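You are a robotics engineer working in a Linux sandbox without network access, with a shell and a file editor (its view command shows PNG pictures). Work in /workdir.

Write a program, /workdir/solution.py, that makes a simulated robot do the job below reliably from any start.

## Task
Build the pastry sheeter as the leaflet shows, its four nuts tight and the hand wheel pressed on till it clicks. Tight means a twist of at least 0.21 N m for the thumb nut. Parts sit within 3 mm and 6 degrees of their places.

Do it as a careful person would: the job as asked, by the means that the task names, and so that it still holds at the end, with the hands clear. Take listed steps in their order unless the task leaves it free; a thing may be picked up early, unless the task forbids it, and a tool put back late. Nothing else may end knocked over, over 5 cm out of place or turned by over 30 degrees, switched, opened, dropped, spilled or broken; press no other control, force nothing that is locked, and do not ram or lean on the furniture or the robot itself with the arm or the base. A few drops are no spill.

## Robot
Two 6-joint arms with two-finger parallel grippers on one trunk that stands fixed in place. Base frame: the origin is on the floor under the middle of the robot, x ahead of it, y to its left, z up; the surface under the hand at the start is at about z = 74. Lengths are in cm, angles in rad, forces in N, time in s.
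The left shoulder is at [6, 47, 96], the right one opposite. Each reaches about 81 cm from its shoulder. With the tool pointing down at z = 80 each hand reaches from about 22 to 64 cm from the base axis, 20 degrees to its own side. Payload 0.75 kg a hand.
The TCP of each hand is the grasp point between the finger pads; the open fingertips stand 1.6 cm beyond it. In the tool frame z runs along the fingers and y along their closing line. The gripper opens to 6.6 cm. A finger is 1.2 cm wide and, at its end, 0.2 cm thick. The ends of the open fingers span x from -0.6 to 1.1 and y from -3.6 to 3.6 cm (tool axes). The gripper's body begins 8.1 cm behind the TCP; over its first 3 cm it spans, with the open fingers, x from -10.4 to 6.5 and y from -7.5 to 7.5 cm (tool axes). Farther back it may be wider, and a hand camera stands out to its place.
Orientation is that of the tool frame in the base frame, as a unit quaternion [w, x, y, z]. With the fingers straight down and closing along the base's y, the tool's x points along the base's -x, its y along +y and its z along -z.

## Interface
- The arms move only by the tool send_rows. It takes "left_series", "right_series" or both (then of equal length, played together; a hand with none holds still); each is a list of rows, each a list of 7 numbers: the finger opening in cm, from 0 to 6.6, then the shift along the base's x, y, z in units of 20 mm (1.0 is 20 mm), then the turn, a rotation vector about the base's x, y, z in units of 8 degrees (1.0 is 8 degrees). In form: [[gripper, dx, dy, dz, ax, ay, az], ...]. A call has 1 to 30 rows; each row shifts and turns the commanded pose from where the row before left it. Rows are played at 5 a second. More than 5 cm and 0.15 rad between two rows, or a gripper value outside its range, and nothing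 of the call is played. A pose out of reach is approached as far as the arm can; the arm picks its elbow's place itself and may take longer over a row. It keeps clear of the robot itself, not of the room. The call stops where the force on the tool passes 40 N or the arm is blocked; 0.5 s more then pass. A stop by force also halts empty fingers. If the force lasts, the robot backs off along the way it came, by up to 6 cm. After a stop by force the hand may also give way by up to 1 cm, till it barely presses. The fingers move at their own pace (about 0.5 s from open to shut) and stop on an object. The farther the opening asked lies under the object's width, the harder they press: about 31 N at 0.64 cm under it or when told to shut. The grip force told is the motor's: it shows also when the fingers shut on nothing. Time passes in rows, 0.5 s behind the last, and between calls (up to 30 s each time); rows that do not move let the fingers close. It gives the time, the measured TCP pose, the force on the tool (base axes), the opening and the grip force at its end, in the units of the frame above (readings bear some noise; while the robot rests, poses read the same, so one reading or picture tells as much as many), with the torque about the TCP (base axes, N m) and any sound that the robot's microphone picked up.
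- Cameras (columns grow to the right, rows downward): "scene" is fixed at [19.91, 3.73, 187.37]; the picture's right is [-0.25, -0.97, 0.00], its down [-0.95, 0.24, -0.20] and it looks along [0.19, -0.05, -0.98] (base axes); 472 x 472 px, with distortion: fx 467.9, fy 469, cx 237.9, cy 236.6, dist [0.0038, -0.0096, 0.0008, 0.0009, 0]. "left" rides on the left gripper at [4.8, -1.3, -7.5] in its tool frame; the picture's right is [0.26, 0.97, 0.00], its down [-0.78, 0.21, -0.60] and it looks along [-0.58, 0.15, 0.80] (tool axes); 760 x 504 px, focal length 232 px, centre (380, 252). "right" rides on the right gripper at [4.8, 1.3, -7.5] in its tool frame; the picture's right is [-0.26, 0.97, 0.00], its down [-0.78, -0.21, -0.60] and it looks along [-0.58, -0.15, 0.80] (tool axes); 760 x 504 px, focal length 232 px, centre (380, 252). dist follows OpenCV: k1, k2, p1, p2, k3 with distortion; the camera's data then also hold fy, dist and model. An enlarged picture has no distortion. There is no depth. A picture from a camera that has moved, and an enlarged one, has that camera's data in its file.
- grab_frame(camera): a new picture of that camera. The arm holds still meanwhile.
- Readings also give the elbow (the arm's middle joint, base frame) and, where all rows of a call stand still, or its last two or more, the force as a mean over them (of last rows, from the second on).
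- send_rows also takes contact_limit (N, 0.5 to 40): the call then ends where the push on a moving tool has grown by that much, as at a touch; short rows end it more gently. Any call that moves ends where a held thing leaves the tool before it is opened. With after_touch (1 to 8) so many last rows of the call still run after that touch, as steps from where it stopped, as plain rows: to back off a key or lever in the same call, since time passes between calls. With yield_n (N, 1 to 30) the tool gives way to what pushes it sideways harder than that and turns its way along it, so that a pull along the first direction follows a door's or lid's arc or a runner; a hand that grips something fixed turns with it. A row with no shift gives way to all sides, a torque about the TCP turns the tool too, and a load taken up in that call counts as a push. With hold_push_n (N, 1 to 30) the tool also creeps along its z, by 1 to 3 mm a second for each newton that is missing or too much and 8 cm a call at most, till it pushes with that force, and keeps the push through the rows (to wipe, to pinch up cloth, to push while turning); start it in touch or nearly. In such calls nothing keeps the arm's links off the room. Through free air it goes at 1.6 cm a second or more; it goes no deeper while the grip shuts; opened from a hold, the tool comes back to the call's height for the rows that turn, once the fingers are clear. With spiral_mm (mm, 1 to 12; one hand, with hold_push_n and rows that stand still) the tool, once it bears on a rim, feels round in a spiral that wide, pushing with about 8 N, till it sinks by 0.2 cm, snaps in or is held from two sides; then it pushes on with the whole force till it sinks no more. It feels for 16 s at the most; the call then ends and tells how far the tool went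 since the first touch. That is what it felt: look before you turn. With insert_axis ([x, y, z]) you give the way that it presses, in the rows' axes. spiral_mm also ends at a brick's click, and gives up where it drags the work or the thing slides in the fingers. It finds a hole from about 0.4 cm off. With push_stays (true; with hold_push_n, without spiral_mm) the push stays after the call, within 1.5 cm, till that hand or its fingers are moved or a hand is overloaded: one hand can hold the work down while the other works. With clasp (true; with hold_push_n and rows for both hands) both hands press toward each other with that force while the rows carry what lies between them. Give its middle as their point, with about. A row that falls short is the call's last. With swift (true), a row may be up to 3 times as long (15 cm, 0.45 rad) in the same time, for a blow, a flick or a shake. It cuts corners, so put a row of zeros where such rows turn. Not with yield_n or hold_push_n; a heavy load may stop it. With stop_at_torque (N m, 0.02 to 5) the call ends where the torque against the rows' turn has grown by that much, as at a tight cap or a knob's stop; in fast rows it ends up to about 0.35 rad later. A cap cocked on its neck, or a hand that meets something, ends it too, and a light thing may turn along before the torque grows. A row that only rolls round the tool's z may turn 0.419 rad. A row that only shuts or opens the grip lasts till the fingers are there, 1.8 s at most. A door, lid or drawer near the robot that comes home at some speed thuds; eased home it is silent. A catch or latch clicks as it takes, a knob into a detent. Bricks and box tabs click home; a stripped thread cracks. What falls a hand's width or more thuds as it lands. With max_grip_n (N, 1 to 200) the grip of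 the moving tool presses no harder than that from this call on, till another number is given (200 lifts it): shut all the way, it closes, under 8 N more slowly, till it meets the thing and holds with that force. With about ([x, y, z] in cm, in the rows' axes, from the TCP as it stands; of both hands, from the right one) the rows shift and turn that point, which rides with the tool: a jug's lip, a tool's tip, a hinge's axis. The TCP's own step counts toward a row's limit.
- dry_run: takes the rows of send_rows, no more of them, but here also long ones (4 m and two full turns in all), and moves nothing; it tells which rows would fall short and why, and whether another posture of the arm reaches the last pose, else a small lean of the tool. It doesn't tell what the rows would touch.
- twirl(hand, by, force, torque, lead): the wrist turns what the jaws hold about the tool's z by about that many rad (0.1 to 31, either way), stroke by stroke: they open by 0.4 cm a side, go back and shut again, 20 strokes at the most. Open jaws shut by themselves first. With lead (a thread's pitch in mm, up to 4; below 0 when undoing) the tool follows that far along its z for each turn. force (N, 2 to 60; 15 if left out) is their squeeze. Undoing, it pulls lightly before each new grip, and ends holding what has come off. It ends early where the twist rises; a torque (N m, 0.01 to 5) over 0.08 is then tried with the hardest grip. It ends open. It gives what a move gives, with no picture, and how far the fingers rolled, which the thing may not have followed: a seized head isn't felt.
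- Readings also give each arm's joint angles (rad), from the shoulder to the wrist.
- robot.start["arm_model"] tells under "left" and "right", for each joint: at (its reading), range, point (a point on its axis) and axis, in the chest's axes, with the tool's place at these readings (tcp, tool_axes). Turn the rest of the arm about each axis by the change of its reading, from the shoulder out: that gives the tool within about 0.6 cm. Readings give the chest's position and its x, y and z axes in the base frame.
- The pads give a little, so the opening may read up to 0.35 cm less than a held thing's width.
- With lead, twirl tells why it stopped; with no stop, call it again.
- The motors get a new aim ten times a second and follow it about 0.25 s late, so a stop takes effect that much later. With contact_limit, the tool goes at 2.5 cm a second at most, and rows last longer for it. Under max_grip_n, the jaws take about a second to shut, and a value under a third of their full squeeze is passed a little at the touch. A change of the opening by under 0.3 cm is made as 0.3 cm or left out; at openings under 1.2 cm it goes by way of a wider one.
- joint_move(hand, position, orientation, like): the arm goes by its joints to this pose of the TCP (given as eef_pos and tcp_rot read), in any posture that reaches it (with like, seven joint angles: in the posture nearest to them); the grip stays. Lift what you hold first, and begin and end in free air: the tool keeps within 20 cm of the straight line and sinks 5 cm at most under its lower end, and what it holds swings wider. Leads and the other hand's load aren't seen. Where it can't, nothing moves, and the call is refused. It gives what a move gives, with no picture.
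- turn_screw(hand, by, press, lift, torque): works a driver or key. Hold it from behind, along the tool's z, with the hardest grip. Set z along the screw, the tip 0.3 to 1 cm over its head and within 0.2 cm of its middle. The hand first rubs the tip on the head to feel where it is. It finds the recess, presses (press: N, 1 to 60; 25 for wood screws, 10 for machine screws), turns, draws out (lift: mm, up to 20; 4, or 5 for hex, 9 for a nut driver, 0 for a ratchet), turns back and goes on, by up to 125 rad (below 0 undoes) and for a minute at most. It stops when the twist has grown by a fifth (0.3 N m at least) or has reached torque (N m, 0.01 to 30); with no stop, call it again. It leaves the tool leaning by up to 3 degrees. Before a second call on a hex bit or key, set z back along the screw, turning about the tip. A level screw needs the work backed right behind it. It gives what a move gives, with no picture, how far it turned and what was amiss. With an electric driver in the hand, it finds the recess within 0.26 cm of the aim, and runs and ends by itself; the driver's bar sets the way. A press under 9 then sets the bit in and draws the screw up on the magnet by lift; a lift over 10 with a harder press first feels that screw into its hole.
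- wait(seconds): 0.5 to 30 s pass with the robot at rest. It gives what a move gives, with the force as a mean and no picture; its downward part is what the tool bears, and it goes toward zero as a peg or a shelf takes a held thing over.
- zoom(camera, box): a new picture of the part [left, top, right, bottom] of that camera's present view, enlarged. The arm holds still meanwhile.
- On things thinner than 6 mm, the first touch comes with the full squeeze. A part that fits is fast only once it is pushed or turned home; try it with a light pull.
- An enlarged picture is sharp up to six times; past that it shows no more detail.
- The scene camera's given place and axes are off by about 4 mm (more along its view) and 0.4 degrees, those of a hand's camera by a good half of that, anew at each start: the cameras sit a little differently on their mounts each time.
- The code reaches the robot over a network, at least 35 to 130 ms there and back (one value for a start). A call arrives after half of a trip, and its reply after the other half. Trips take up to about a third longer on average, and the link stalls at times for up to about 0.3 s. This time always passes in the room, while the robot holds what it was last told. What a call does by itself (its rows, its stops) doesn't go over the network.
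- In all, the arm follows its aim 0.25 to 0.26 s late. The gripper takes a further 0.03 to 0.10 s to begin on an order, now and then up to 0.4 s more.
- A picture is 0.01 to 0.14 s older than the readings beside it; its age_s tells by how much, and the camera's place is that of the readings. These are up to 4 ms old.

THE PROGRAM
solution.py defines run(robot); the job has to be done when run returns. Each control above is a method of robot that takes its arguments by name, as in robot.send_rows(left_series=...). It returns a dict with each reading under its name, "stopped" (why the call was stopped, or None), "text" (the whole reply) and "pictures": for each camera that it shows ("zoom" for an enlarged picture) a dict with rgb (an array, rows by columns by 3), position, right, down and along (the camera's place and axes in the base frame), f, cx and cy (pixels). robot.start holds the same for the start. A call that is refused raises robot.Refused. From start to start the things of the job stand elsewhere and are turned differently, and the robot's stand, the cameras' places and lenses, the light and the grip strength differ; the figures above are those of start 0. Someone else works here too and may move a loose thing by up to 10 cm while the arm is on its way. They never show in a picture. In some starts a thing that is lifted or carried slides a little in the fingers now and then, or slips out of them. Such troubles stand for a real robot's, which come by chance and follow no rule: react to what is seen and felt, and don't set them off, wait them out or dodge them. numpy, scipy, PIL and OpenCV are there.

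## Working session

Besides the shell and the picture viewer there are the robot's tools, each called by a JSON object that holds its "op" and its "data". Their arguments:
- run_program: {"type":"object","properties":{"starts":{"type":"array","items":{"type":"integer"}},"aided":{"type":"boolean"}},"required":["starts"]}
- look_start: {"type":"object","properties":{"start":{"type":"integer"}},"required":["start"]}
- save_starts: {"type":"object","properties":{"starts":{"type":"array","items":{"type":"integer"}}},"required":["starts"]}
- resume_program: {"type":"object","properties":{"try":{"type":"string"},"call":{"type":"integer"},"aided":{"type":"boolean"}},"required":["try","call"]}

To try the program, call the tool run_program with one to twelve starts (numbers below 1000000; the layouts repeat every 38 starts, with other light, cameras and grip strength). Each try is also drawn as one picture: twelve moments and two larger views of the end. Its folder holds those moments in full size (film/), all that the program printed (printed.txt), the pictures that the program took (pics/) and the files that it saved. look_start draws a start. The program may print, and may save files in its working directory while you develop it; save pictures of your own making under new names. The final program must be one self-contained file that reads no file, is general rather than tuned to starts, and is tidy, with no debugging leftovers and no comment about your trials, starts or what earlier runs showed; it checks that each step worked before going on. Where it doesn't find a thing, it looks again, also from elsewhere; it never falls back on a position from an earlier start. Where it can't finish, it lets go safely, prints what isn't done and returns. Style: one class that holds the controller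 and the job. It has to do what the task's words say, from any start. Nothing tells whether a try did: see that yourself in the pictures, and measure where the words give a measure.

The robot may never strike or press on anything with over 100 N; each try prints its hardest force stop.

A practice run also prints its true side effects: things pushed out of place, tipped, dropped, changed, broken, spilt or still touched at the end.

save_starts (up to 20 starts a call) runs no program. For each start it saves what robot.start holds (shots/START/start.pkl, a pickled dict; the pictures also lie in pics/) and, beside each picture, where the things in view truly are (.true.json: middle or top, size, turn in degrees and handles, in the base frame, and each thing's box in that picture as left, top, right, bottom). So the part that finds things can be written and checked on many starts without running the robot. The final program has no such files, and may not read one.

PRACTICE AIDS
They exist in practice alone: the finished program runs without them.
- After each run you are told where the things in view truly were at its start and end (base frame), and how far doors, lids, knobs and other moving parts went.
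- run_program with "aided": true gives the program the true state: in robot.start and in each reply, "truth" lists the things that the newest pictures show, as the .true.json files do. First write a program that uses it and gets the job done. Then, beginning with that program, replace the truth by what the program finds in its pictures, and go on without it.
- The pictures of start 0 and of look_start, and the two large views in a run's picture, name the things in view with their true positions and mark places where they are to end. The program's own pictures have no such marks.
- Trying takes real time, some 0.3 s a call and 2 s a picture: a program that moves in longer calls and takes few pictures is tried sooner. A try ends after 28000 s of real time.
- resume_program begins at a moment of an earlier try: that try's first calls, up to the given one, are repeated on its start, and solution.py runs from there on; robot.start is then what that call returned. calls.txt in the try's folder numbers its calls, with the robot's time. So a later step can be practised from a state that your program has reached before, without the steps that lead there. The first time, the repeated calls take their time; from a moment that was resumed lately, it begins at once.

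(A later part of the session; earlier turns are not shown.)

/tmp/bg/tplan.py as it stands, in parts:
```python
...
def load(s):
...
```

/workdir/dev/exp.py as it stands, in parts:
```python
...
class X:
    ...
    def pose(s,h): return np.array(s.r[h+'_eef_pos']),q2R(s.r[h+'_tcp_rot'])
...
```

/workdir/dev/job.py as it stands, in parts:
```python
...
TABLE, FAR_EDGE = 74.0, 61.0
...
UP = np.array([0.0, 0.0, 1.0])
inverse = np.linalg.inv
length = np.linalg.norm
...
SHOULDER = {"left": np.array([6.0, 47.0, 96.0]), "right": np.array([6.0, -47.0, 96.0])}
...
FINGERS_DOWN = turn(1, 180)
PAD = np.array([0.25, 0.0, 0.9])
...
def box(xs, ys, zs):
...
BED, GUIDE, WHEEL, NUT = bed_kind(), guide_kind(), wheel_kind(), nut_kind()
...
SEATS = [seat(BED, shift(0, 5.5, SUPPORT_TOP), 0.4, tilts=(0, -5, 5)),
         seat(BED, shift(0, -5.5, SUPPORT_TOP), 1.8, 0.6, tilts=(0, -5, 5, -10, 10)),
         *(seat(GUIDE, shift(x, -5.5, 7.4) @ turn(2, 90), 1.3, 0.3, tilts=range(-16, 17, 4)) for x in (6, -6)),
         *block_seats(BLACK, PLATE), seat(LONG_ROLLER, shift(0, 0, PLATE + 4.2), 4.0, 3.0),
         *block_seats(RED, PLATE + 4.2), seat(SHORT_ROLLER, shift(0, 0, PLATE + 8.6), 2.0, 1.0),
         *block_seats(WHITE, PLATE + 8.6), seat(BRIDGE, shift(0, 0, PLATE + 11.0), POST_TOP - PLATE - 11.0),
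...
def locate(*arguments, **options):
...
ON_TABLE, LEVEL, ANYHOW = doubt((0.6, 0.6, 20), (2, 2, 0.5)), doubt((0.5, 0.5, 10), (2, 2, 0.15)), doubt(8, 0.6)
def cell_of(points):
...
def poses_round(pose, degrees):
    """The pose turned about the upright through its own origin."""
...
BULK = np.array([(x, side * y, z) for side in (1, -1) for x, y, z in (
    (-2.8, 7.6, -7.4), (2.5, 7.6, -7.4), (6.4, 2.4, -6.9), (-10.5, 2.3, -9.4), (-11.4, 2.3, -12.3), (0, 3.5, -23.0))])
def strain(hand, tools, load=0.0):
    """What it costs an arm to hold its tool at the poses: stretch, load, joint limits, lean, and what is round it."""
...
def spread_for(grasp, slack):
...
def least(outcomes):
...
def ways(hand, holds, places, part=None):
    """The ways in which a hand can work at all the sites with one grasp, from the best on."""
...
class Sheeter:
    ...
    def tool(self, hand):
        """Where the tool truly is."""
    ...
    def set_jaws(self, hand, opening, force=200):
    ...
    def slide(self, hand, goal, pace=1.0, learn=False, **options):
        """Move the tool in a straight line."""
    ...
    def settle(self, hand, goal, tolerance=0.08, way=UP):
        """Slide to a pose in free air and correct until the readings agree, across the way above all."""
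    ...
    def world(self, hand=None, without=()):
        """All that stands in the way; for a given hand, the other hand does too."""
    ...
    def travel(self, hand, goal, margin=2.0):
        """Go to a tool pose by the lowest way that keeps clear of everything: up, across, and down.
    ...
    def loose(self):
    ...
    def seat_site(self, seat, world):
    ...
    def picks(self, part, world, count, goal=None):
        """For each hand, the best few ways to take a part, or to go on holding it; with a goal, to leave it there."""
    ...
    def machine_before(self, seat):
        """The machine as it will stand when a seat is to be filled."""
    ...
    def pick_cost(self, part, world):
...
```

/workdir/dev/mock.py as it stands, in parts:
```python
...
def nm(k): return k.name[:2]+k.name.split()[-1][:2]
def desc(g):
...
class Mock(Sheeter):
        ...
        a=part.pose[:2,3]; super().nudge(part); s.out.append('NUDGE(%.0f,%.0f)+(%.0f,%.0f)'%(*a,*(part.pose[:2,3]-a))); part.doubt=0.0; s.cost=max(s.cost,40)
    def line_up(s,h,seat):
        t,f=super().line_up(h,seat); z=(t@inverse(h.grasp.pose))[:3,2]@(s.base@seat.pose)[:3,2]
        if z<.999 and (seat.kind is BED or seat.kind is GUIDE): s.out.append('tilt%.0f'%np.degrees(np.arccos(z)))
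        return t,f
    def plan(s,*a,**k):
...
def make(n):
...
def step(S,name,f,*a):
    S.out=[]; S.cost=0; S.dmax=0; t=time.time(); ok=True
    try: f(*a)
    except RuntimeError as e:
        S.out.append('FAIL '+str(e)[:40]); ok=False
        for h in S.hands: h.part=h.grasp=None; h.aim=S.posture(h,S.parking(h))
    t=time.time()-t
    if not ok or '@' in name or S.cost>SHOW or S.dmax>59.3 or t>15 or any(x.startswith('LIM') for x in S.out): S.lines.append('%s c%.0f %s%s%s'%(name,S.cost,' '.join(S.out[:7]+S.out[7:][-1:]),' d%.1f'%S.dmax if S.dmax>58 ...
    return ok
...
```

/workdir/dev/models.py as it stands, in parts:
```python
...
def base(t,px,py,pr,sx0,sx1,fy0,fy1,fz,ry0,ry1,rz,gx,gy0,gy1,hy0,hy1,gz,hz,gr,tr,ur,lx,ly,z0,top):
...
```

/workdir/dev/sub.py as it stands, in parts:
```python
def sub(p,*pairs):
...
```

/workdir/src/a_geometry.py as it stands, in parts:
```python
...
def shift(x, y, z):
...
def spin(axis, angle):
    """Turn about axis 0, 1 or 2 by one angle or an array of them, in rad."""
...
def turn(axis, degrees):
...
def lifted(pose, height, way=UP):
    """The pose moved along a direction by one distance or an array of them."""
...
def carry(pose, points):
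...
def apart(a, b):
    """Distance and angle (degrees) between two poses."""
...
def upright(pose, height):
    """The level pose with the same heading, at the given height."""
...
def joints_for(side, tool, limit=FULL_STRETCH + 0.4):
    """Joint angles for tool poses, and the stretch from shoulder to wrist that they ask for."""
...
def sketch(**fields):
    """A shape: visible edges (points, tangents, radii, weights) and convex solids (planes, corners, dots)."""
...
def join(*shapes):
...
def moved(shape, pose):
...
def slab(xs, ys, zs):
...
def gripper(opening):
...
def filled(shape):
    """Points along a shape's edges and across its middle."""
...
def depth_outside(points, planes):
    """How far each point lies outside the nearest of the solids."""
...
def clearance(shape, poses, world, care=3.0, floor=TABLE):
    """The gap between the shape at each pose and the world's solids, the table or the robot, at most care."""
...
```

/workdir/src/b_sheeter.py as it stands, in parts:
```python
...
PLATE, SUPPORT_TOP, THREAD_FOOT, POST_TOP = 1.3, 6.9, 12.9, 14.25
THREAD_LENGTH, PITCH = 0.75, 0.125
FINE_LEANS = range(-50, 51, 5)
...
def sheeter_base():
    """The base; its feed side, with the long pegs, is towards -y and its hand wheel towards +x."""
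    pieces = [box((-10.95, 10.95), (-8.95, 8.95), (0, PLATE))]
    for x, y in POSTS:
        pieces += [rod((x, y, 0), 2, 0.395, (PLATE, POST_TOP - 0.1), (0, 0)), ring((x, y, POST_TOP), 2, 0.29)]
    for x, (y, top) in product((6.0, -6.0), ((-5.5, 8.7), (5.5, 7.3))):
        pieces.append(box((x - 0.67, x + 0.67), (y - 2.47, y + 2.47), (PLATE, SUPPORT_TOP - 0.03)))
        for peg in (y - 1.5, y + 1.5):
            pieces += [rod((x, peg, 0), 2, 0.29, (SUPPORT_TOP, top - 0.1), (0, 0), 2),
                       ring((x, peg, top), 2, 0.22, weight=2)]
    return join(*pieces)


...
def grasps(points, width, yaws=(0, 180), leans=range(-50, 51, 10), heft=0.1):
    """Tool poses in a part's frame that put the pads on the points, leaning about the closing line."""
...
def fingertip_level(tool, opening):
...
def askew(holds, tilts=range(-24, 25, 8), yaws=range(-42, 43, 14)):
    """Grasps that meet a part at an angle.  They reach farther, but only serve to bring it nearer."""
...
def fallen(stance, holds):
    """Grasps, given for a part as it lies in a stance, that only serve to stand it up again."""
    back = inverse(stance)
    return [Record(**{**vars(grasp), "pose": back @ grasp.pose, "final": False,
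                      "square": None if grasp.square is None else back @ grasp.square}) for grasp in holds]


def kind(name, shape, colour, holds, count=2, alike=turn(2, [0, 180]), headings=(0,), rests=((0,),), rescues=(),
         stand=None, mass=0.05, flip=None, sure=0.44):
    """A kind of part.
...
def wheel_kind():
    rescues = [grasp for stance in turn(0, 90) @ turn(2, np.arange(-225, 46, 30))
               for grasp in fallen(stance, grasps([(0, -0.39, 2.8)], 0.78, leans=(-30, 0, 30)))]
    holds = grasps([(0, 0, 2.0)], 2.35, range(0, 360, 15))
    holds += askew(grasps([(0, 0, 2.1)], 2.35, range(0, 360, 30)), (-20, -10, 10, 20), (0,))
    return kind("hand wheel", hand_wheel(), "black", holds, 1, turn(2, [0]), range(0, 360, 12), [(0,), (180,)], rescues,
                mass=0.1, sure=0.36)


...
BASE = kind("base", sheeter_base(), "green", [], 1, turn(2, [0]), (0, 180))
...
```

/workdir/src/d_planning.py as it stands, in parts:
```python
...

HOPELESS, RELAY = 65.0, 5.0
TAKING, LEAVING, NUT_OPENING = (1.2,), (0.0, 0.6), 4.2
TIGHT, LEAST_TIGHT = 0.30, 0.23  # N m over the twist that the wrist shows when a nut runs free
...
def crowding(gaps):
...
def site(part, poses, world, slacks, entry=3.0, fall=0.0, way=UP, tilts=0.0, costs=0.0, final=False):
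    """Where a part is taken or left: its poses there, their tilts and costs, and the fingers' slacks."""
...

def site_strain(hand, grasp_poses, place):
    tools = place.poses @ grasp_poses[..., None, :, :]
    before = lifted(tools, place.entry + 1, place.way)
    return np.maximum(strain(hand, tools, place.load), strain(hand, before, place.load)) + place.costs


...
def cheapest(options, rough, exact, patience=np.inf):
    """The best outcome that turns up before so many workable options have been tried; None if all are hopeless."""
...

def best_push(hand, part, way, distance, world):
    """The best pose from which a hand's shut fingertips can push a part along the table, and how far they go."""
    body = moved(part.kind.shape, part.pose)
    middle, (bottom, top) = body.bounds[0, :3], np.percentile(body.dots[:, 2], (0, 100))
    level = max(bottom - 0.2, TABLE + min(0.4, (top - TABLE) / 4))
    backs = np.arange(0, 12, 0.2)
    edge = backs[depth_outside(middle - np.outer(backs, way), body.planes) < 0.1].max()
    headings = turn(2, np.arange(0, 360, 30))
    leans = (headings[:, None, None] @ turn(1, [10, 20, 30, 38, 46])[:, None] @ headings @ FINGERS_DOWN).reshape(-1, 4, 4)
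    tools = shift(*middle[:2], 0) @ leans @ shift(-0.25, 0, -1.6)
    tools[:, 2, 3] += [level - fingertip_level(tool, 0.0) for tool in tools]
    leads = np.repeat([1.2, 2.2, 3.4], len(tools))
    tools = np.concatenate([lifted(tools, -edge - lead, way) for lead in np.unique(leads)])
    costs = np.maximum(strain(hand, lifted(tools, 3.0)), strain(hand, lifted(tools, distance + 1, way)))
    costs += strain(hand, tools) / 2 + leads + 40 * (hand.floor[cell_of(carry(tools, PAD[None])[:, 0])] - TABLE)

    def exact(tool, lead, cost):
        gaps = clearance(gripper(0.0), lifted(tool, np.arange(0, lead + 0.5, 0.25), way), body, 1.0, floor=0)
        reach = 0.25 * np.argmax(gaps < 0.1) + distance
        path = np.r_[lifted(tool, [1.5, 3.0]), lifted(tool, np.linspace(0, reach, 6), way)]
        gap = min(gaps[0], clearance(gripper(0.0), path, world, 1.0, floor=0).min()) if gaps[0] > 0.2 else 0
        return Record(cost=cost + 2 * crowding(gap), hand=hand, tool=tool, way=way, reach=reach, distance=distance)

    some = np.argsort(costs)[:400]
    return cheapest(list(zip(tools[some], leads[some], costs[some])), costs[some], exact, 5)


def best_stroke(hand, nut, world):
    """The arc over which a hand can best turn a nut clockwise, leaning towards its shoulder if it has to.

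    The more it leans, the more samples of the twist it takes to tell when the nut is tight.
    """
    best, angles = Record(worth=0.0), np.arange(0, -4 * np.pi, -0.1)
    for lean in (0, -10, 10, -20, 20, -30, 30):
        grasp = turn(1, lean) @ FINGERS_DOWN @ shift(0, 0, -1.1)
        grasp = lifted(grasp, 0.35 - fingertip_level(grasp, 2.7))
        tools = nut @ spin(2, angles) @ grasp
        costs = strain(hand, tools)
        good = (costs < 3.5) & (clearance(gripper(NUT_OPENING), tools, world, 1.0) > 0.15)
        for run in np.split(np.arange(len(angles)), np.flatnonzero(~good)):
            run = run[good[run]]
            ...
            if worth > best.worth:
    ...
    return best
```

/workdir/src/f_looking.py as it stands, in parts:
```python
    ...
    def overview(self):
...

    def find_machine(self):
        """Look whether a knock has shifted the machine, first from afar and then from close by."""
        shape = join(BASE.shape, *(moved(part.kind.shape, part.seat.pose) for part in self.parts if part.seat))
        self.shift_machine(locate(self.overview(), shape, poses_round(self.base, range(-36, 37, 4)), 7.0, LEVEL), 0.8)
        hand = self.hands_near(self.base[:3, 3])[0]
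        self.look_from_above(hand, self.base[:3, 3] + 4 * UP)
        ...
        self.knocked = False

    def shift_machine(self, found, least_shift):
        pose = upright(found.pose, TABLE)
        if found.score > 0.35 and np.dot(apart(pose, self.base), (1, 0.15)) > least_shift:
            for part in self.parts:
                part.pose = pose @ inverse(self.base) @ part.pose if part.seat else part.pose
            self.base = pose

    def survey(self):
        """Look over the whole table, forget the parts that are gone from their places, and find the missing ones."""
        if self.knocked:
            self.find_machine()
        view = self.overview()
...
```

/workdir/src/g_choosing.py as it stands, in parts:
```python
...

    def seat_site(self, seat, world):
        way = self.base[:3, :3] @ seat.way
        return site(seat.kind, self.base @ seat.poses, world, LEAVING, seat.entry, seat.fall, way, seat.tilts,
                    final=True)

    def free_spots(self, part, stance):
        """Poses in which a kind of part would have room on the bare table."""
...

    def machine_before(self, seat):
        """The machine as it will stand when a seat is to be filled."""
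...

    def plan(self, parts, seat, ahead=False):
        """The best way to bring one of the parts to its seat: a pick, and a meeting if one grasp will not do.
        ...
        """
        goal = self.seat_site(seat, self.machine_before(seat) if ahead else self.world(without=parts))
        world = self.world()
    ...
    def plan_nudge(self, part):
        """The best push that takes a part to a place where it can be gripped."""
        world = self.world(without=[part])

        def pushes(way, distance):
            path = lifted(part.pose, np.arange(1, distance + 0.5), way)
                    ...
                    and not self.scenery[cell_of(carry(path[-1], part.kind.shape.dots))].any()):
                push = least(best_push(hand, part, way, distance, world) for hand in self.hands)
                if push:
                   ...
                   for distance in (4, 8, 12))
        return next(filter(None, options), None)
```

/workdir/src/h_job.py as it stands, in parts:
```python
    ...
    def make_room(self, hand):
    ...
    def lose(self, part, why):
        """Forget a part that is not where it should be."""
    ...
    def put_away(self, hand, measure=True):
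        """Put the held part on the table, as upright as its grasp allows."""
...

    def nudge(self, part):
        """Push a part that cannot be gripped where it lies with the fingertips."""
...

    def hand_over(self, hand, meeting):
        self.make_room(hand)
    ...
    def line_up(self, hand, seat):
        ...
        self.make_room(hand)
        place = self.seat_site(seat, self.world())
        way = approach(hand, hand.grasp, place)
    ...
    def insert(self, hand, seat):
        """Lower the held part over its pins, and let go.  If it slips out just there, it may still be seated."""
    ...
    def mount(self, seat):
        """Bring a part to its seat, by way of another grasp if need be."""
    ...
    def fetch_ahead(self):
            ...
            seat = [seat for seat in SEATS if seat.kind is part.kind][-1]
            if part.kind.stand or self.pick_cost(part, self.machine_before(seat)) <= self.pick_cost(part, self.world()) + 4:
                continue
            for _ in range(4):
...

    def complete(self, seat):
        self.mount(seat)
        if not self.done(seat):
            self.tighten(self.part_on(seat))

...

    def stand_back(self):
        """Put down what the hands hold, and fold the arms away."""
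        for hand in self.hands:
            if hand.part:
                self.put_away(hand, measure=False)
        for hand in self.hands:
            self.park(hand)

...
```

View /workdir/pics/m.png

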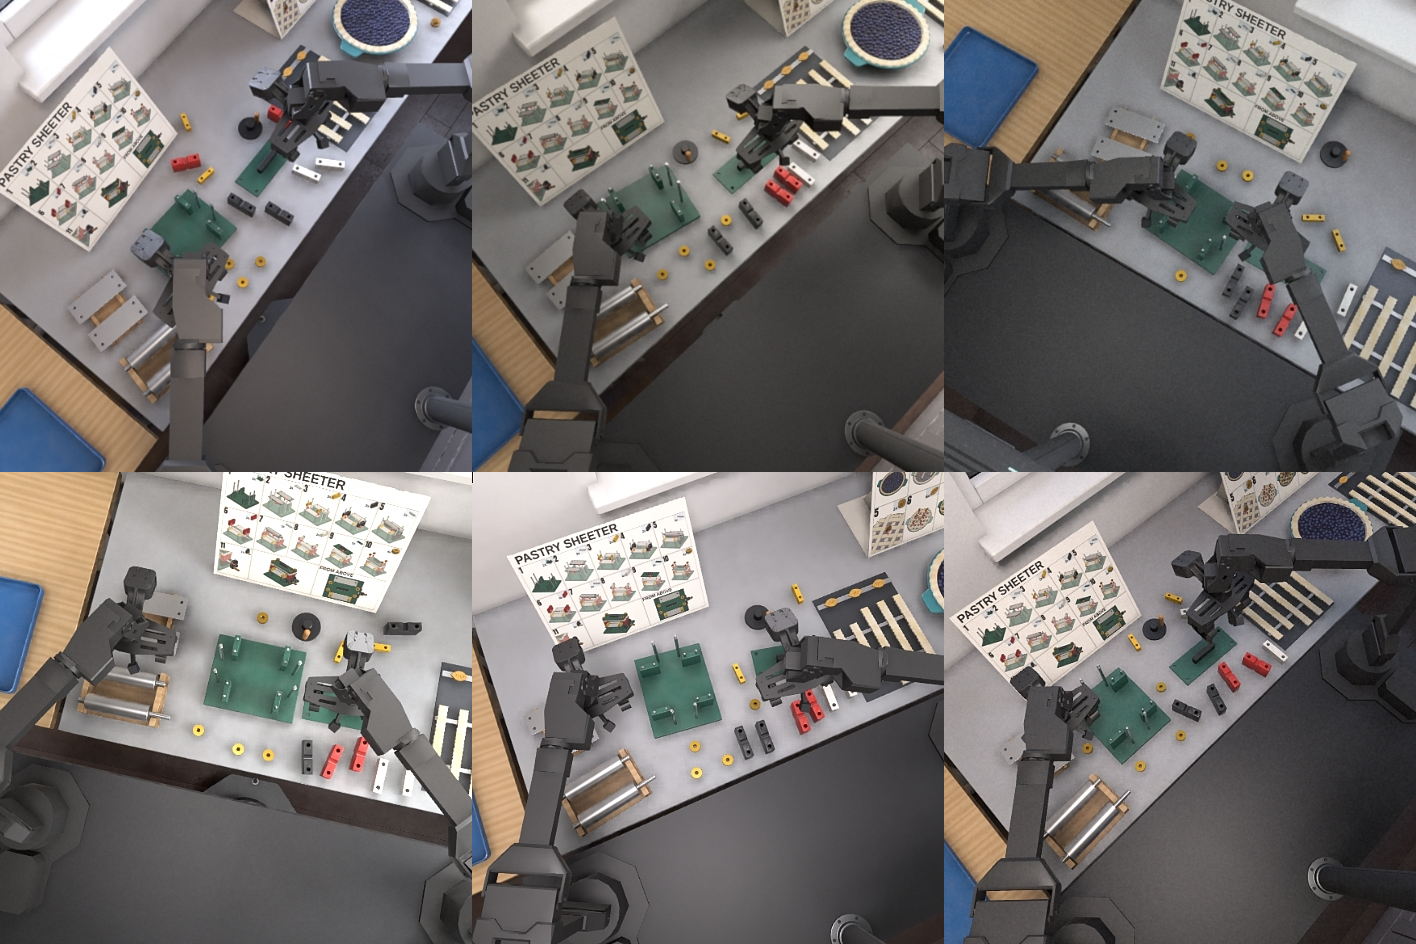

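```bash
cd /workdir && export OMP_NUM_THREADS=1 OPENBLAS_NUM_THREADS=1 && cat > dev/lay.py <<'E'
from tplan import *
for n in range(38):
    S=load(n); w=[p for p in S.parts if p.kind is WHEEL]
    tr=json.load(open(f'/workdir/shots/{n}/pics/000_scene.true.json'))['things']
    tw=[t['centre'][:2] for t in tr if 'wheel' in t['name']]
    far=max((min(length((p.pose[:3,3]-x)[:2]) for x in SHOULDER.values()),p.kind.name.split()[-1]) for p in S.parts)
    print(n,'(%.0f,%.0f)%.0f'%(*S.base[:2,3],np.degrees(np.arctan2(*S.base[1::-1,0]))),'w',w[0].pose[:2,3].round() if w else None,'T' if tw else '', 'r%.1f'%min(length((w[0].pose[:3,3]-x)[:2]) for x in SHOULDER.values()) if w else '','far %.1f %s'%far,'edge %.0f'%S.hands[0].far_edge)
E
python3 dev/lay.py; python3 -c "
import json
for t in json.load(open('/workdir/shots/25/pics/000_scene.true.json'))['things']:
    if 'wheel' in t['name']: print(t)"
```

```text
0 (46,2)-90 w [ 53. -30.]  r50.2 far 65.2 guide edge 61
1 (47,-12)-90 w [ 67. -48.]  r60.7 far 68.7 nut edge 67
2 (42,-8)-90 w None   far 64.9 guide edge 61
3 (42,2)-90 w [ 51. -24.]  r51.0 far 68.5 guide edge 61
4 (50,-12)-176 w [ 66. -43.]  r60.1 far 66.6 bed edge 65
5 (42,-18)-90 w [ 50. -54.]  r44.8 far 64.1 nut edge 63
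6 (42,2)-90 w [ 65. -29.]  r61.3 far 69.7 nut edge 61
7 (49,2)87 w None   far 59.5 bed edge 66
8 (41,-2)-90 w [ 54. -38.]  r49.1 far 65.4 block edge 61
9 (52,-15)-3 w [ 57. -47.]  r50.7 far 61.5 nut edge 64
10 (49,-3)-93 w [ 57. -39.]  r51.4 far 69.2 guide edge 63
11 (47,2)-91 w [ 56. -19.]  r57.4 far 69.2 guide edge 66
12 (42,-16)-87 w [ 52. -54.]  r46.5 far 65.6 nut edge 61
13 (43,-8)-87 w [ 52. -39.]  r46.7 far 64.8 nut edge 61
14 (42,3)-87 w None   far 58.2 guide edge 61
15 (46,-0)-87 w [ 68. -16.]  r69.5 far 69.5 wheel edge 61
16 (47,8)-90 w [ 67. -24.]  r65.6 far 70.2 guide edge 66
17 (49,2)96 w [ 52. -22.]  r52.9 far 53.8 nut edge 61
18 (42,4)-92 w [ 61. -25.]  r58.7 far 68.1 guide edge 62
19 (42,-2)-90 w [ 67. -36.]  r61.6 far 62.9 nut edge 61
20 (42,2)-90 w [ 60. -33.]  r55.9 far 67.7 nut edge 61
21 (40,-5)-85 w None   far 67.6 guide edge 61
22 (50,1)-93 w [ 56. -37.]  r51.3 far 69.3 guide edge 66
23 (47,13)-7 w [ 58. -16.]  r60.3 far 60.3 wheel edge 61
24 (47,-4)-88 w [ 72. -32.]  r67.6 far 70.2 guide edge 66
25 (38,2)-94 w [ 71. -19.]  r71.0 far 71.0 wheel edge 61
26 (43,5)-88 w [ 65. -29.]  r62.0 far 67.0 guide edge 61
27 (42,8)-90 w [ 64. -20.]  r63.6 far 67.0 guide edge 62
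28 (42,-8)-90 w [ 57. -41.]  r51.3 far 58.5 guide edge 62
29 (43,6)-1 w [ 57. -19.]  r57.8 far 61.8 guide edge 61
30 (47,8)-90 w [63. -2.]  r72.1 far 72.1 wheel edge 67
31 (43,-1)-98 w [ 67. -29.]  r63.7 far 68.4 guide edge 63
32 (52,0)79 w [ 59. -19.]  r59.8 far 59.8 wheel edge 68
33 (43,8)96 w [ 62. -21.]  r61.8 far 61.8 wheel edge 61
34 (48,-13)-92 w [ 57. -44.]  r51.5 far 64.6 bed edge 63
35 (47,12)-90 w None   far 66.8 block edge 66
36 (45,-3)-88 w [ 51. -38.]  r45.5 far 67.0 block edge 64
37 (41,6)-96 w None   far 66.8 block edge 61
```

```bash
cd /workdir && export OMP_NUM_THREADS=1 OPENBLAS_NUM_THREADS=1 && cat > dev/t1.py <<'E'
from mock import *
for n in (25,30):
    S=make(n); w=[p for p in S.parts if p.kind is WHEEL][0]; world=S.world()
    print(n,'yaw',np.degrees(np.arctan2(*w.pose[1::-1,0])).round(),'pick',S.pick_cost(w,world),'later',S.pick_cost(w,S.machine_before(SEATS[-1])))
    h=S.hands[1]
    T=np.array([w.pose@g.pose for g in WHEEL.grasps]); c=np.maximum(strain(h,T,.1),strain(h,lifted(T,4.),.1)); st=joints_for(h.side,T)[1]
    for k in np.argsort(c)[:5]:
        g=WHEEL.grasps[k]; b=carry(T[k],BULK)
        print('  ',desc(g),'c %.1f d %.1f'%(c[k],st[k]),'z',(b[:,2]-h.floor[cell_of(b)]).min().round(1),'gap',clearance(gripper(spread_for(g,1.2)),T[k][None],world,1.3).round(2), 'lean %.0f'%np.degrees(np.arccos(-T[k,2,2])), joints_for(h.side,T[k])[0].round(2))
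    k=np.argmin(st); print('  min d',st[k].round(1),c[k].round(),joints_for(h.side,T[k])[0].round(2))
E
python3 dev/t1.py; SHOW=25 python3 dev/mock.py 22 32
```

```text
25 yaw -87.0 pick 65.0 later 7.23398370525891
   -0.0/+44*~ c 6.6 d 56.8 z 3.2 gap [-0.41] lean 44 [0.39 1.11 0.9  0.1  0.37 0.39]
   +0.0/+41*~ c 6.9 d 57.6 z 3.7 gap [-0.67] lean 41 [ 0.41  1.13  0.83 -0.06  0.47 -0.19]
   +0.0/+44*~ c 7.0 d 57.3 z 3.2 gap [-0.49] lean 44 [ 0.46  1.13  0.86 -0.45  0.44  0.09]
   -0.0/+41*~ c 7.2 d 57.7 z 3.7 gap [-0.47] lean 41 [ 0.43  1.14  0.81 -0.25  0.5   0.62]
   +0.0/+40* c 7.2 d 57.9 z 4.0 gap [-0.48] lean 40 [ 0.42  1.15  0.79 -0.14  0.51  0.21]
  min d 54.8 203.0 [ 0.42  1.07  1.08 -0.84  0.1  -1.81]
30 yaw -176.0 pick 65.0 later 9.808256197084107
   -0.0/+44*~ c 8.4 d 58.0 z 3.2 gap [-0.44] lean 44 [ 0.66  1.17  0.78  0.11  0.43 -0.67]
   +0.0/+50* c 9.3 d 57.0 z 2.3 gap [-0.64] lean 50 [ 0.62  1.14  0.89  0.63  0.3  -0.75]
   +0.0/+44*~ c 9.4 d 57.7 z 2.2 gap [-0.38] lean 44 [0.65 1.16 0.81 0.13 0.41 2.46]
   +0.0/+44~ c 9.6 d 58.4 z 3.2 gap [-0.38] lean 44 [ 0.72  1.19  0.74 -0.39  0.5   1.06]
   +0.0/+50 c 10.1 d 57.8 z 2.3 gap [-0.83] lean 50 [ 0.76  1.19  0.8  -0.81  0.46  1.05]
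  min d 56.2 203.0 [0.62 1.13 0.96 0.9  0.22 1.68]
22 BAD 29s 123M (50,1)-93: 0dobe c40 l-1.5/+30 >T(70,30) NUDGE(70,30)+(2,3) NUDGE(72,33)+(-3,-2) NUDGE(68,31)+(3,-2) FAIL is out of reach (72,29)
32 BAD 36s 120M (52,0)79: 1dobe c40 l+0.0/+30 >T(68,33) l-1.5/+20 >T(60,36) NUDGE(60,36)+(4,0) NUDGE(64,36)+(4,0) l+0.0/+20 FAIL the dough bed does not get to its place 13s | 6loro c48 l+3.0/-10
```

```bash
cd /workdir && export OMP_NUM_THREADS=1 OPENBLAS_NUM_THREADS=1 && cat > dev/t1.py <<'E'
from mock import *
for n,i in ((22,0),(32,1),(32,6)):
    S=make(n); S.lines=[]
    for seat in SEATS[:i]:
        p=next(p for p in S.loose() if p.kind is seat.kind); p.seat=seat; p.pose=S.base@seat.pose
    seat=SEATS[i]; parts=[p for p in S.loose() if p.kind is seat.kind]
    print(n,i,'parts',[(p.pose[:2,3].round(),np.degrees(np.arctan2(*p.pose[1::-1,0])).round()) for p in parts],'seat',(S.base@seat.pose)[:3,3].round())
    goal=S.seat_site(seat,S.world(without=parts)); world=S.world()
    for p in parts:
        print('  direct',[(w.hand.side[0],desc(w.grasp),round(w.cost,1)) for w in S.picks(p,world,2,goal)])
        print('  picks',[(w.hand.side[0],desc(w.grasp),round(w.cost,1)) for w in S.picks(p,world,3)])
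    for h in S.hands: print('  takes',h.side,[(desc(w.grasp),w.grasp.sink,round(w.cost,1)) for w in islice(ways(h,seat.kind.grasps,[goal]),7)])
    P=S.plan(parts,seat); print('  plan',P.cost,desc(P.grasp),P.meeting and (P.meeting.cost,P.meeting.pose[:3,3].round(),bool(P.meeting.taker)))
E
python3 dev/t1.py | sed 's/np.float64//g; s/array//g'
```

```text
22 0 parts [(([50., 29.]), (-101.0)), (([58., 27.]), (-101.0))] seat [56.  1. 81.]
  direct []
  picks [('l', '+0.0/+0', (1.6)), ('l', '+0.0/-0', (1.6)), ('l', '-1.5/+0', (2.1))]
  direct []
  picks [('l', '+0.0/+0', (2.1)), ('l', '+0.0/-0', (2.1)), ('l', '-1.5/-0', (2.6))]
  takes left []
  takes right []Traceback (most recent call last):
  File "/workdir/dev/t1.py", line 13, in <module>
    P=S.plan(parts,seat); print('  plan',P.cost,desc(P.grasp),P.meeting and (P.meeting.cost,P.meeting.pose[:3,3].round(),bool(P.meeting.taker)))
                                         ^^^^^^
AttributeError: 'NoneType' object has no attribute 'cost'
```

```bash
cd /workdir && export OMP_NUM_THREADS=1 OPENBLAS_NUM_THREADS=1 && cat > dev/t1.py <<'E'
from mock import *
def f(n):
    S=make(n); out=[]; t=time.time()
    for i,seat in enumerate(SEATS):
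        goal=S.seat_site(seat,S.machine_before(seat)); holds=[g for g in seat.kind.grasps if g.final]
        w=least(next(ways(h,holds,[goal]),None) for h in S.hands)
        if w is None or w.cost>11: out.append('%d%s:%s'%(i,nm(seat.kind),'%.0f'%w.cost if w else 'X'))
    return '%d (%.0f,%.0f)%.0f '%(n,*S.base[:2,3],np.degrees(np.arctan2(*S.base[1::-1,0])))+' '.join(out) if out else None
from multiprocessing import Pool
with Pool(2) as P: print('\n'.join(filter(None,P.map(f,range(38)))))
E
time python3 dev/t1.py; cat src/e_motion.py
```

```text
4 (50,-12)-176 5blbl:12
7 (49,2)87 2dogu:12 3dogu:14
9 (52,-15)-3 4blbl:16 17hawh:X
22 (50,1)-93 0dobe:X 6loro:12
23 (47,13)-7 17hawh:X
29 (43,6)-1 17hawh:X
32 (52,0)79 1dobe:24 2dogu:15 3dogu:19 6loro:45


class Sheeter:
    """The controller of both arms and the job that they do."""

    def __init__(self, robot):
        self.robot, self.reading = robot, robot.start
        self.hands = [self.new_hand(side) for side in SHOULDER]
        self.base, self.parts, self.stands = None, [], []
        self.bare = self.scenery = np.zeros(GROUND.shape[:2], bool)
        self.scene_error, self.misses, self.lost, self.knocked = np.eye(4), [], {}, False
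        self.lenses = {camera: Record(focal=picture["f"], centre=np.array([picture["cx"], picture["cy"]]),
                                      size=np.array(picture["rgb"].shape[1::-1]))
                       for camera, picture in robot.start["pictures"].items()}

    def new_hand(self, side):
        hand = Record(side=side, offsets=np.zeros(6), skew=np.eye(4), opening=WIDEST, far_edge=FAR_EDGE,
                      floor=np.full(GROUND.shape[:2], TABLE), strength=FULL_MOMENT, way_out=UP, part=None, grasp=None,
                      sightings=[], stops=0)
        hand.aim = self.joints(hand)
        hand.mount = inverse(tool_at(side, hand.aim)) @ camera_pose(self.reading["pictures"][side])
        return hand

    # ------------------------------------------------------------ moving

    def joints(self, hand):
        """The joint angles, made finer by the other readings."""
        side, reading = hand.side, self.reading
        rough = np.delete(reading[side + "_joint angles"], 2) * JOINT_SIGNS[side]
        trials = rough + 1e-5 * np.eye(7, 6, -1)
        elbow, _, tool = arm_frames(side, trials)
        rotation = Rotation.from_quat(np.roll(reading[side + "_tcp_rot"], -1)).as_matrix()
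        misfit = np.c_[(tool[:, :3, 3] - reading[side + "_eef_pos"]) / 0.012,
                       (elbow[:, :3, 3] - reading[side + "_elbow"]) / 0.015,
                       (tool[:, :3, :3] - rotation).reshape(7, 9) / 0.0012, (trials - rough) / 0.0008]
        return rough - np.linalg.lstsq((misfit[1:] - misfit[0]).T / 1e-5, misfit[0], rcond=None)[0]

    def tool(self, hand):
        """Where the tool truly is."""
        return tool_at(hand.side, self.joints(hand) + hand.offsets)

    def posture(self, hand, tool, limit=FULL_STRETCH + 0.4):
        return joints_for(hand.side, tool, limit)[0] - hand.offsets

    def width(self, hand):
        return self.reading[hand.side + "_grip_width"]

    def send(self, hand, aims, **options):
        """Command the joint angles, one row each.  A stop raises RuntimeError."""
        for first in range(0, len(aims), 30):
            batch = np.array([hand.aim, *aims[first:first + 30]])
            tools = tool_at(hand.side, batch)
            steps = [step_between(a, b) for a, b in zip(tools, tools[1:])]
            rows = [np.r_[hand.opening, step[3:] / 2, np.degrees(step[:3]) / 8].tolist() for step in steps]
            self.reading = self.robot.send_rows(**{hand.side + "_series": rows}, **options)
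            hand.aim = batch[-1]
            hand.stops = hand.stops + 1 if re.search("force|blocked", self.reading["stopped"] or "") else 0
            self.knocked |= hand.stops > 0
            short = re.search(r"short by ([\d.]+) cm and ([\d.]+) rad", self.reading["text"])
            if self.reading["stopped"] or short and float(short[1]) + 8 * float(short[2]) > 0.5:
                hand.aim = self.joints(hand)
                raise RuntimeError(self.reading["stopped"] or f"the {hand.side} arm fell short")

    def seek(self, hand, way, force=6):
        """Press against the way out and feel round in a spiral until the held part sinks."""
        self.reading = self.robot.send_rows(**{hand.side + "_series": [[hand.opening, 0, 0, 0, 0, 0, 0]] * 2},
                                            hold_push_n=force, spiral_mm=4, insert_axis=(-way).tolist())
        hand.aim = self.joints(hand)

    def set_jaws(self, hand, opening, force=200):
        if opening != hand.opening:
            hand.opening = float(min(opening, WIDEST))
            self.send(hand, [hand.aim] * 2, max_grip_n=force)

    def follow(self, hand, postures, pace=4.0, learn=False, **options):
        """Go through the postures at pace cm a row, leading each joint's command by its friction."""
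        here, aims = self.joints(hand), [hand.aim]
        for goal in postures:
            sense = np.sign(goal - here) * (np.abs(goal - here) * JOINT_LEVERS > 0.025)
            here = np.where(sense, goal, here)
            middle, half = joint_play(here, hand.part.kind.mass if hand.part else 0.0)
            fine = np.linspace(aims[-1], here + middle + sense * half, 41)
            tools = tool_at(hand.side, fine)
            change = np.abs(fine[1] - fine[0])
            effort = np.maximum.reduce([
                length(np.diff(tools[:, :3, 3], axis=0), axis=1) / pace,
                length(np.diff(tools[:, :3, :3], axis=0), axis=(1, 2)) / np.sqrt(2) / min(0.14, pace / 8),
                change[1:3].max() / np.interp(fine[1:, 2], (0.6, 1.0, 1.4), (0.02, 0.05, 0.15)),
                np.full(40, change.max() / 0.2 + 1e-9)])
            spent = np.r_[0, np.cumsum(effort)]
            shares = np.interp(np.linspace(0, spent[-1], int(spent[-1]) + 2)[1:], spent, np.linspace(0, 1, 41))
            aims += list(fine[0] + np.outer(shares, fine[-1] - fine[0]))
        self.send(hand, aims[1:] + [aims[-1]], **options)
        if learn:
            hand.aim = hand.aim - 0.6 * np.clip(here - self.joints(hand), -0.5 / JOINT_LEVERS, 0.5 / JOINT_LEVERS)

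    def slide(self, hand, goal, pace=1.0, learn=False, **options):
        """Move the tool in a straight line."""
        start = self.tool(hand)
        step = step_between(start, goal)
        count = int(max(length(step[3:]) / pace, length(step[:3]) / 0.1)) + 1
        tools = np.array([nudged(start, step * k / count) for k in range(1, count + 1)])
        self.follow(hand, self.posture(hand, tools), pace * 2.5, learn, **options)

    def settle(self, hand, goal, tolerance=0.08, way=UP):
        """Slide to a pose in free air and correct until the readings agree, across the way above all."""
        for _ in range(5):
            error = step_between(self.tool(hand), goal)
            if max(length(np.cross(error[3:], way)), length(error[3:]) / 2.5, 8 * length(error[:3])) < tolerance:
                break
            self.slide(hand, goal, 0.8, learn=True)

    def standing(self, stands=True, without=()):
        """Shapes and poses of all that is known to stand on the table."""
        things = [(part.kind.shape, part.pose) for part in self.parts
                  if not self.holder(part) and all(part is not other for other in without)]
        return things + self.stands * stands + ([] if self.base is None else [(BASE.shape, self.base)])

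    def world(self, hand=None, without=()):
        """All that stands in the way; for a given hand, the other hand does too."""
        others = [(self.hand_shape(other), self.tool(other)) for other in self.hands if hand and other is not hand]
        return join(sketch(), *(moved(*thing) for thing in self.standing(without=without) + others))

    def holder(self, part):
        return next((hand for hand in self.hands if hand.part is part), None)

    def held_pose(self, hand):
        return self.tool(hand) @ inverse(hand.grasp.pose)

    def hand_shape(self, hand):
        shape = gripper(round(max(hand.opening, self.width(hand)), 1))
        return join(shape, moved(hand.part.kind.shape, inverse(hand.grasp.pose))) if hand.part else shape

    def travel(self, hand, goal, margin=2.0):
        """Go to a tool pose by the lowest way that keeps clear of everything: up, across, and down.

        A hand that is hemmed in first draws back, along its fingers or towards its shoulder.
        """
        start, shape, world = self.tool(hand), self.hand_shape(hand), self.world(hand)
        ends = clearance(shape, np.array([start, goal]), world, margin)

        def gap(postures):
            tools = tool_at(hand.side, postures + hand.offsets)
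            return min(clearance(shape, tools[k:k + 6], world, margin).min() for k in range(0, len(tools), 6))

        def climb(tool, level, back=np.zeros(3)):
            rise = max(level - tool[2, 3] - back[2], 0)
            tools = lifted(tool, np.linspace(0, 1, int(length(back) / 2.5) + 1), back)
            tools = np.r_[tools[:-1], lifted(tools[-1], np.linspace(0, rise, int(np.ceil(rise / 3)) + 1))]
            return self.posture(hand, tools, max(58.0, joints_for(hand.side, tool)[1]))

        best, home = Record(spare=-np.inf), (SHOULDER[hand.side] - start[:3, 3]) * (0.15, 0.15, 0)
        for back, level in product((np.zeros(3), -7 * start[:3, 2], home), (0, 84, 88, 92, 96, 100, 105, 112)):
            up, down = climb(start, level, back), climb(goal, level)
            across = np.linspace(up[-1], down[-1], int((np.abs(up[-1] - down[-1]) * JOINT_LEVERS).sum() / 2.5) + 2)
            spare = min(gap(across) - 0.9 * margin, gap(up) - 0.7 * ends[0] + 0.3, gap(down) - 0.7 * ends[1] + 0.3)
            if spare > best.spare + 0.05:
                best = Record(spare=spare, legs=(up[1:], across[-1:], down[-2::-1]))
            if spare >= 0 or level == 112 and best.spare > -0.4 * margin:
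                break
        if best.spare < 0.2 - 0.9 * margin:
            raise RuntimeError(f"the {hand.side} arm has no clear way")
        for leg in best.legs:
            if len(leg):
                self.follow(hand, leg, 3.5 if hand.part else 4.5)

    def parking(self, hand):
        inward = -np.sign(SHOULDER[hand.side][1])
        return shift(*SHOULDER[hand.side]) @ turn(2, 80 * inward) @ shift(24, 0, 5) @ FINGERS_DOWN

    def park(self, hand):
        """Fold the arm over the robot's own platform, out of the way and out of the picture."""
        if apart(self.tool(hand), self.parking(hand))[0] > 6:
            self.travel(hand, self.parking(hand), 3.0)

    def take_command(self, hand, lowest):
        """Send a hand in free air to a pose near its own, so that its commanded pose is known."""
        tool = self.tool(hand)
        aim = self.posture(hand, lifted(tool, max(lowest - tool[2, 3], 0.5)), 57.0)
        tool = tool_at(hand.side, aim)
        quaternion = np.roll(Rotation.from_matrix(tool[:3, :3]).as_quat(), 1)
        try:
            self.reading = self.robot.joint_move(hand=hand.side, position=tool[:3, 3].tolist(),
                                                 orientation=quaternion.tolist())
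            hand.aim = aim
        except self.robot.Refused:
            print(f"the {hand.side} arm stays where it is")

    def wake(self):
        for hand in self.hands:
            self.take_command(hand, 103.0)
        for hand in self.hands:
            self.park(hand)
real	2m3.782s
user	3m56.770s
sys	0m0.770s
```

```bash
cd /workdir && export OMP_NUM_THREADS=1 OPENBLAS_NUM_THREADS=1 && cp -r src dev/src_ctx8 && cat dev/sub.py && cat > /tmp/p.py <<'E'
import sys; sys.path.insert(0,'/workdir/dev')
from sub import sub
sub('b_sheeter.py',
('''    holds += askew(grasps([(0, 0, 2.1)], 2.35, range(0, 360, 30)), (-20, -10, 10, 20), (0,))
''','''    holds += askew(grasps([(0, 0, 2.1)], 2.35, range(0, 360, 30)), (-20, -10, 10, 20), (0,))
    holds += fallen(np.eye(4), grasps([(2.7, 0, 3.9)], 1.4, range(0, 360, 20), heft=0.8))
'''),
('''    """Grasps, given for a part as it lies in a stance, that only serve to stand it up again."""''',
 '''    """Grasps, given for a part as it lies in a stance, that only serve to set it down anew."""'''))
sub('d_planning.py',
(('def best_push(','def best_stroke('),'''def best_push(hand, body, middle, way, distance, world):
    """The best pose from which a hand's shut fingertips can push a body along the table, towards a point in it."""
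    bottom, top = np.percentile(body.dots[:, 2], (0, 100))
    level = max(bottom - 0.2, TABLE + min(0.4, (top - TABLE) / 4))
    backs = np.arange(0, 12, 0.2)
    edge = backs[depth_outside(middle - np.outer(backs, way), body.planes) < 0.1].max()
    headings = turn(2, np.arange(0, 360, 30))
    leans = headings[:, None, None] @ turn(1, [10, 20, 30, 38, 46])[:, None] @ headings @ FINGERS_DOWN
    tools = shift(*middle[:2], 0) @ leans.reshape(-1, 4, 4) @ shift(-0.25, 0, -1.6)
    tools[:, 2, 3] += [level - fingertip_level(tool, 0.0) for tool in tools]
    leads = np.repeat([1.2, 2.2, 3.4], len(tools))
    tools = np.concatenate([lifted(tools, -edge - lead, way) for lead in np.unique(leads)])
    costs = np.maximum(strain(hand, lifted(tools, 3.0)), strain(hand, lifted(tools, distance + 1, way)))
    costs += strain(hand, tools) / 2 + leads + 40 * (hand.floor[cell_of(carry(tools, PAD[None])[:, 0])] - TABLE)
    costs += (top - bottom) * np.maximum(0.6 - tools[:, :3, 2] @ way, 0)

    def exact(tool, lead, cost):
        gaps = clearance(gripper(0.0), lifted(tool, np.arange(0, lead + 0.5, 0.25), way), body, 1.0, floor=0)
        touch = 0.25 * np.argmax(gaps < 0.1)
        path = np.r_[lifted(tool, [1.5, 3.0]), lifted(tool, np.linspace(0, touch + distance, 6), way)]
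        gap = min(gaps[0], clearance(gripper(0.0), path, world, 1.0, floor=0).min()) if gaps[0] > 0.2 else 0
        cost += 2 * crowding(gap) + (top - bottom) * max(lead - touch - 0.8, 0)
        return Record(cost=cost, hand=hand, tool=tool, way=way, touch=touch, distance=distance)

    some = np.argsort(costs)[:400]
    return cheapest(list(zip(tools[some], leads[some], costs[some])), costs[some], exact, 5)


def pushed(point, way, distance):
    """How the base moves, in its own frame, when a point of it is pushed along a way."""
    rate = np.cross(point, way)[2] / (BASE_SPREAD ** 2 + point @ point)
    step = shift(*point + way * distance / 16) @ spin(2, rate * distance / 16) @ shift(*-point)
    return np.linalg.matrix_power(step, 16)


'''),
('''HOPELESS, RELAY = 65.0, 5.0
''','''HOPELESS, AWKWARD, RELAY = 65.0, 22.0, 5.0
BASE_SPREAD = 12.0  # the radius at which the base's weight rubs on the table
'''))
sub('g_choosing.py',
('''    def seat_site(self, seat, world):
        way = self.base[:3, :3] @ seat.way
        return site(seat.kind, self.base @ seat.poses, world, LEAVING, seat.entry, seat.fall, way, seat.tilts,
                    final=True)

''',''),
(('    def machine_before(','    def plan(self'),''),
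('self.seat_site(seat, self.machine_before(seat) if ahead else self.world(without=parts))','seat_site(seat, self.base, machine_before(seat, self.base) if ahead else self.world(without=parts))'),
('''        world = self.world(without=[part])

        def pushes''','''        world, body = self.world(without=[part]), moved(part.kind.shape, part.pose)

        def pushes'''),
('best_push(hand, part, way, distance, world)','best_push(hand, body, body.bounds[0, :3], way, distance, world)'),
('''        return next(filter(None, options), None)
''','''        return next(filter(None, options), None)

    def seat_cost(self, seat, base):
        goal = seat_site(seat, base, machine_before(seat, base))
        holds = [grasp for grasp in seat.kind.grasps if grasp.final]
        return min((way.cost for hand in self.hands for way in islice(ways(hand, holds, [goal]), 1)), default=HOPELESS)

    def plan_shove(self, seat):
        """The first of the pushes on the base's rim that best bring a seat within easy reach."""
        things = [(part.kind.shape, part.pose) for part in self.loose()] + self.stands
        world, body = join(sketch(), *(moved(*thing) for thing in things)), moved(self.machine(), self.base)
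        rim, options = slab(*BASE_PLATE), []

        def room(base):
            dots = carry(base, rim.dots)
            return np.array([clearance(rim, base[None], world, 1.0, floor=0)[0], -self.scenery[cell_of(dots)].sum(),
                             min(self.hands[0].far_edge - dots[:, 0].max(), 0)])

        for side, along, slant in product(range(4), (-0.85, 0, 0.85), (-25, 0, 25)):
            point = carry(turn(2, 90 * side), np.array([(-0.97, along, 0.5)]))[0] * np.max(BASE_PLATE, 1)
            way = turn(2, 90 * side + slant)[:3, 0]
            for distance in range(4, 33 if along else 9, 4):
                base = self.base @ pushed(point, way, distance)
                if (room(base) < room(self.base) - 0.5).any():
                    break
                cost = self.seat_cost(seat, base)
                if cost < AWKWARD - 5:
                    options.append((point, way, distance, cost + distance / 2 + abs(slant) / 12 + 5 * (not along)))

        def exact(point, way, distance, cost):
            where = carry(self.base, point[None])[0], self.base[:3, :3] @ way, min(distance, 8), world
            push = least(best_push(hand, body, *where) for hand in self.hands) or Record(cost=HOPELESS)
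            return Record(**{**vars(push), "cost": cost + push.cost, "on_base": (point, way)})

        return cheapest(options, [option[-1] for option in options], exact, 6)
'''))
sub('d_planning.py',
('''def site_strain(''','''def seat_site(seat, base, world):
    return site(seat.kind, base @ seat.poses, world, LEAVING, seat.entry, seat.fall, base[:3, :3] @ seat.way,
                seat.tilts, final=True)


def machine_before(seat, base):
    """The machine as it will stand when a seat is to be filled."""
    earlier = SEATS[:[other is seat for other in SEATS].index(True)]
    return join(moved(BASE.shape, base), *(moved(other.kind.shape, base @ other.pose) for other in earlier))


def site_strain('''))
sub('b_sheeter.py',
('''    pieces = [box((-10.95, 10.95), (-8.95, 8.95), (0, PLATE))]''','''    pieces = [box(*BASE_PLATE)]'''),
('''THREAD_LENGTH, PITCH =''','''BASE_PLATE = (-10.95, 10.95), (-8.95, 8.95), (0, PLATE)
THREAD_LENGTH, PITCH ='''))
sub('f_looking.py',
('''    def find_machine(self):
        """Look whether a knock has shifted the machine, first from afar and then from close by."""
        shape = join(BASE.shape, *(moved(part.kind.shape, part.seat.pose) for part in self.parts if part.seat))
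        self.shift_machine(locate(self.overview(), shape, poses_round(self.base, range(-36, 37, 4)), 7.0, LEVEL), 0.8)
''','''    def machine(self):
        return join(BASE.shape, *(moved(part.kind.shape, part.seat.pose) for part in self.parts if part.seat))

    def find_machine(self):
        """Look where a push or a knock has left the machine, first from afar and then from close by."""
        guesses = poses_round(self.base, range(-36, 37, 4))
        self.shift_machine(locate(self.overview(), self.machine(), guesses, 7.0, LEVEL), 0.8)
'''),
(('    def shift_machine(','    def survey('),'''    def shift_machine(self, found, least_shift):
        pose = upright(found.pose, TABLE)
        if found.score > 0.35 and np.dot(apart(pose, self.base), (1, 0.15)) > least_shift:
            self.place_machine(pose)

    def place_machine(self, pose):
        for part in self.parts:
            part.pose = pose @ inverse(self.base) @ part.pose if part.seat else part.pose
        self.base = pose

'''))
sub('h_job.py',
(('    def nudge(self, part):','    def hand_over('),'''    def push(self, push):
        """Push with the shut fingertips; returns how far the thing has given way."""
        hand = push.hand
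        self.make_room(hand)
        self.set_jaws(hand, 0.0)
        self.travel(hand, lifted(push.tool, 3.0))
        self.settle(hand, lifted(push.tool, 2.0), 0.2)
        self.slide(hand, lifted(push.tool, 0.5))
        self.settle(hand, push.tool, 0.1)
        with suppress(RuntimeError):
            self.slide(hand, lifted(push.tool, push.touch + push.distance, push.way), 0.5)
        distance = (self.tool(hand) - push.tool)[:3, 3] @ push.way - push.touch
        self.slide(hand, lifted(self.tool(hand), 4.0, UP - 0.3 * push.way))
        return max(distance, 0.0)

    def nudge(self, part):
        """Push a part that cannot be gripped where it lies."""
        push = self.plan_nudge(part)
        if push is None:
            self.lose(part, "is out of reach")
        part.pose, part.relays = lifted(part.pose, self.push(push), push.way), part.relays + 1
        part.stray, part.unsure, part.doubt = True, True, 3.0

    def bring_near(self, seat):
        """Slide or turn the machine on the table while a seat is out of the arms' reach."""
        for _ in range(6):
            push = self.seat_cost(seat, self.base) > AWKWARD and self.plan_shove(seat)
            if not push:
                return
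            self.empty_hands()
            self.knocked = True
            self.place_machine(self.base @ pushed(*push.on_base, self.push(push)))
            self.survey()

'''),
('place = self.seat_site(seat, self.world())','place = seat_site(seat, self.base, self.world())'),
('''            if part.kind.stand or self.pick_cost(part, self.machine_before(seat)) <= self.pick_cost(part, self.world()) + 4:
''','''            later = machine_before(seat, self.base)
            if part.kind.stand or self.pick_cost(part, later) <= self.pick_cost(part, self.world()) + 4:
'''),
('''    def complete(self, seat):
        self.mount(seat)
''','''    def complete(self, seat):
        self.bring_near(seat)
        self.mount(seat)
'''),
('''    def stand_back(self):
        """Put down what the hands hold, and fold the arms away."""
        for hand in self.hands:
            if hand.part:
                self.put_away(hand, measure=False)
        for hand in self.hands:
''','''    def empty_hands(self):
        for hand in self.hands:
            if hand.part:
                self.put_away(hand, measure=False)

    def stand_back(self):
        self.empty_hands()
        for hand in self.hands:
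'''))
E
python3 /tmp/p.py && ./mk.sh && python3 - <<'E'
import re
s=open('/workdir/dev/mock.py').read()
s=s.replace("    def line_up(s,h,seat):","""    def plan_shove(s,seat):
        t=time.time(); p=super().plan_shove(seat); s.cost=max(s.cost,40)
        s.out.append('SHOVE %.0fs '%(time.time()-t)+('none' if not p else '%s c%.0f p%s w%.0f d%d lean%.0f from(%.0f,%.0f)%.0f'%(p.hand.side[0],p.cost,p.on_base[0][:2].round(),np.degrees(np.arctan2(*p.on_base[1][1::-1])),p.distance,np.degrees(np.arcsin(p.tool[:3,2]@p.way)),*s.base[:2,3],np.degrees(np.arctan2(*s.base[1::-1,0]))))); return p
    def line_up(s,h,seat):""").replace("S.out[:7]+S.out[7:][-1:]","S.out[:9]+S.out[9:][-1:]")
open('/workdir/dev/mock.py','w').write(s)
E
SHOW=25 python3 dev/mock.py 22 32 9 23 29 25 30
```

```text
def sub(p,*pairs):
    p='/workdir/src/'+p if '/' not in p else p
    s=open(p).read()
    for a,b in pairs:
        if isinstance(a,tuple):
            i=s.index(a[0]); j=s.index(a[1],i) if a[1] else len(s); s=s[:i]+b+s[j:]
        else:
            assert a in s,(p,a); s=s.replace(a,b)
    open(p,'w').write(s)
22 ok 34s 123M (49,4)-87: 0dobe c40 SHOVE 5s r c15 p[11.  8.] w180 d4 lean26 from(50,1)-93 l-1.5/+20 tilt5
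32 ok 47s 120M (50,-2)73: 1dobe c40 SHOVE 9s l c15 p[11. -8.] w180 d4 lean33 from(52,0)79 l-6.0/+20 >Ar+0.0/-30 12s
9 ok 65s 138M (42,-12)-36: 17hawh c40 SHOVE 4s r c45 p[11. -8.] w-155 d8 lean-23 from(52,-15)-3 SHOVE 10s r c20 p[11. -8.] w-155 d8 lean8 from(47,-14)-20 r+0.0/+50 20s
23 ok 44s 136M (39,3)-35: 17hawh c40 SHOVE 5s l c20 p[9. 9.] w-90 d8 lean24 from(47,13)-7 SHOVE 5s l c15 p[9. 9.] w-90 d8 lean35 from(43,8)-21 r+0.0/+50 15s
29 ok 65s 136M (36,-4)-29: 4blbl c15 r+0.0/+0 >T(31,-7) l+0.0/+35 27s | 17hawh c40 SHOVE 3s l c18 p[9. 9.] w-90 d8 lean30 from(43,6)-1 SHOVE 4s l c16 p[9. 9.] w-90 d8 lean37 from(40,1)-15 r+0.0/+50 12s
25 ok 41s 138M (38,2)-94: 
30 ok 32s 138M (47,8)-90: 
```

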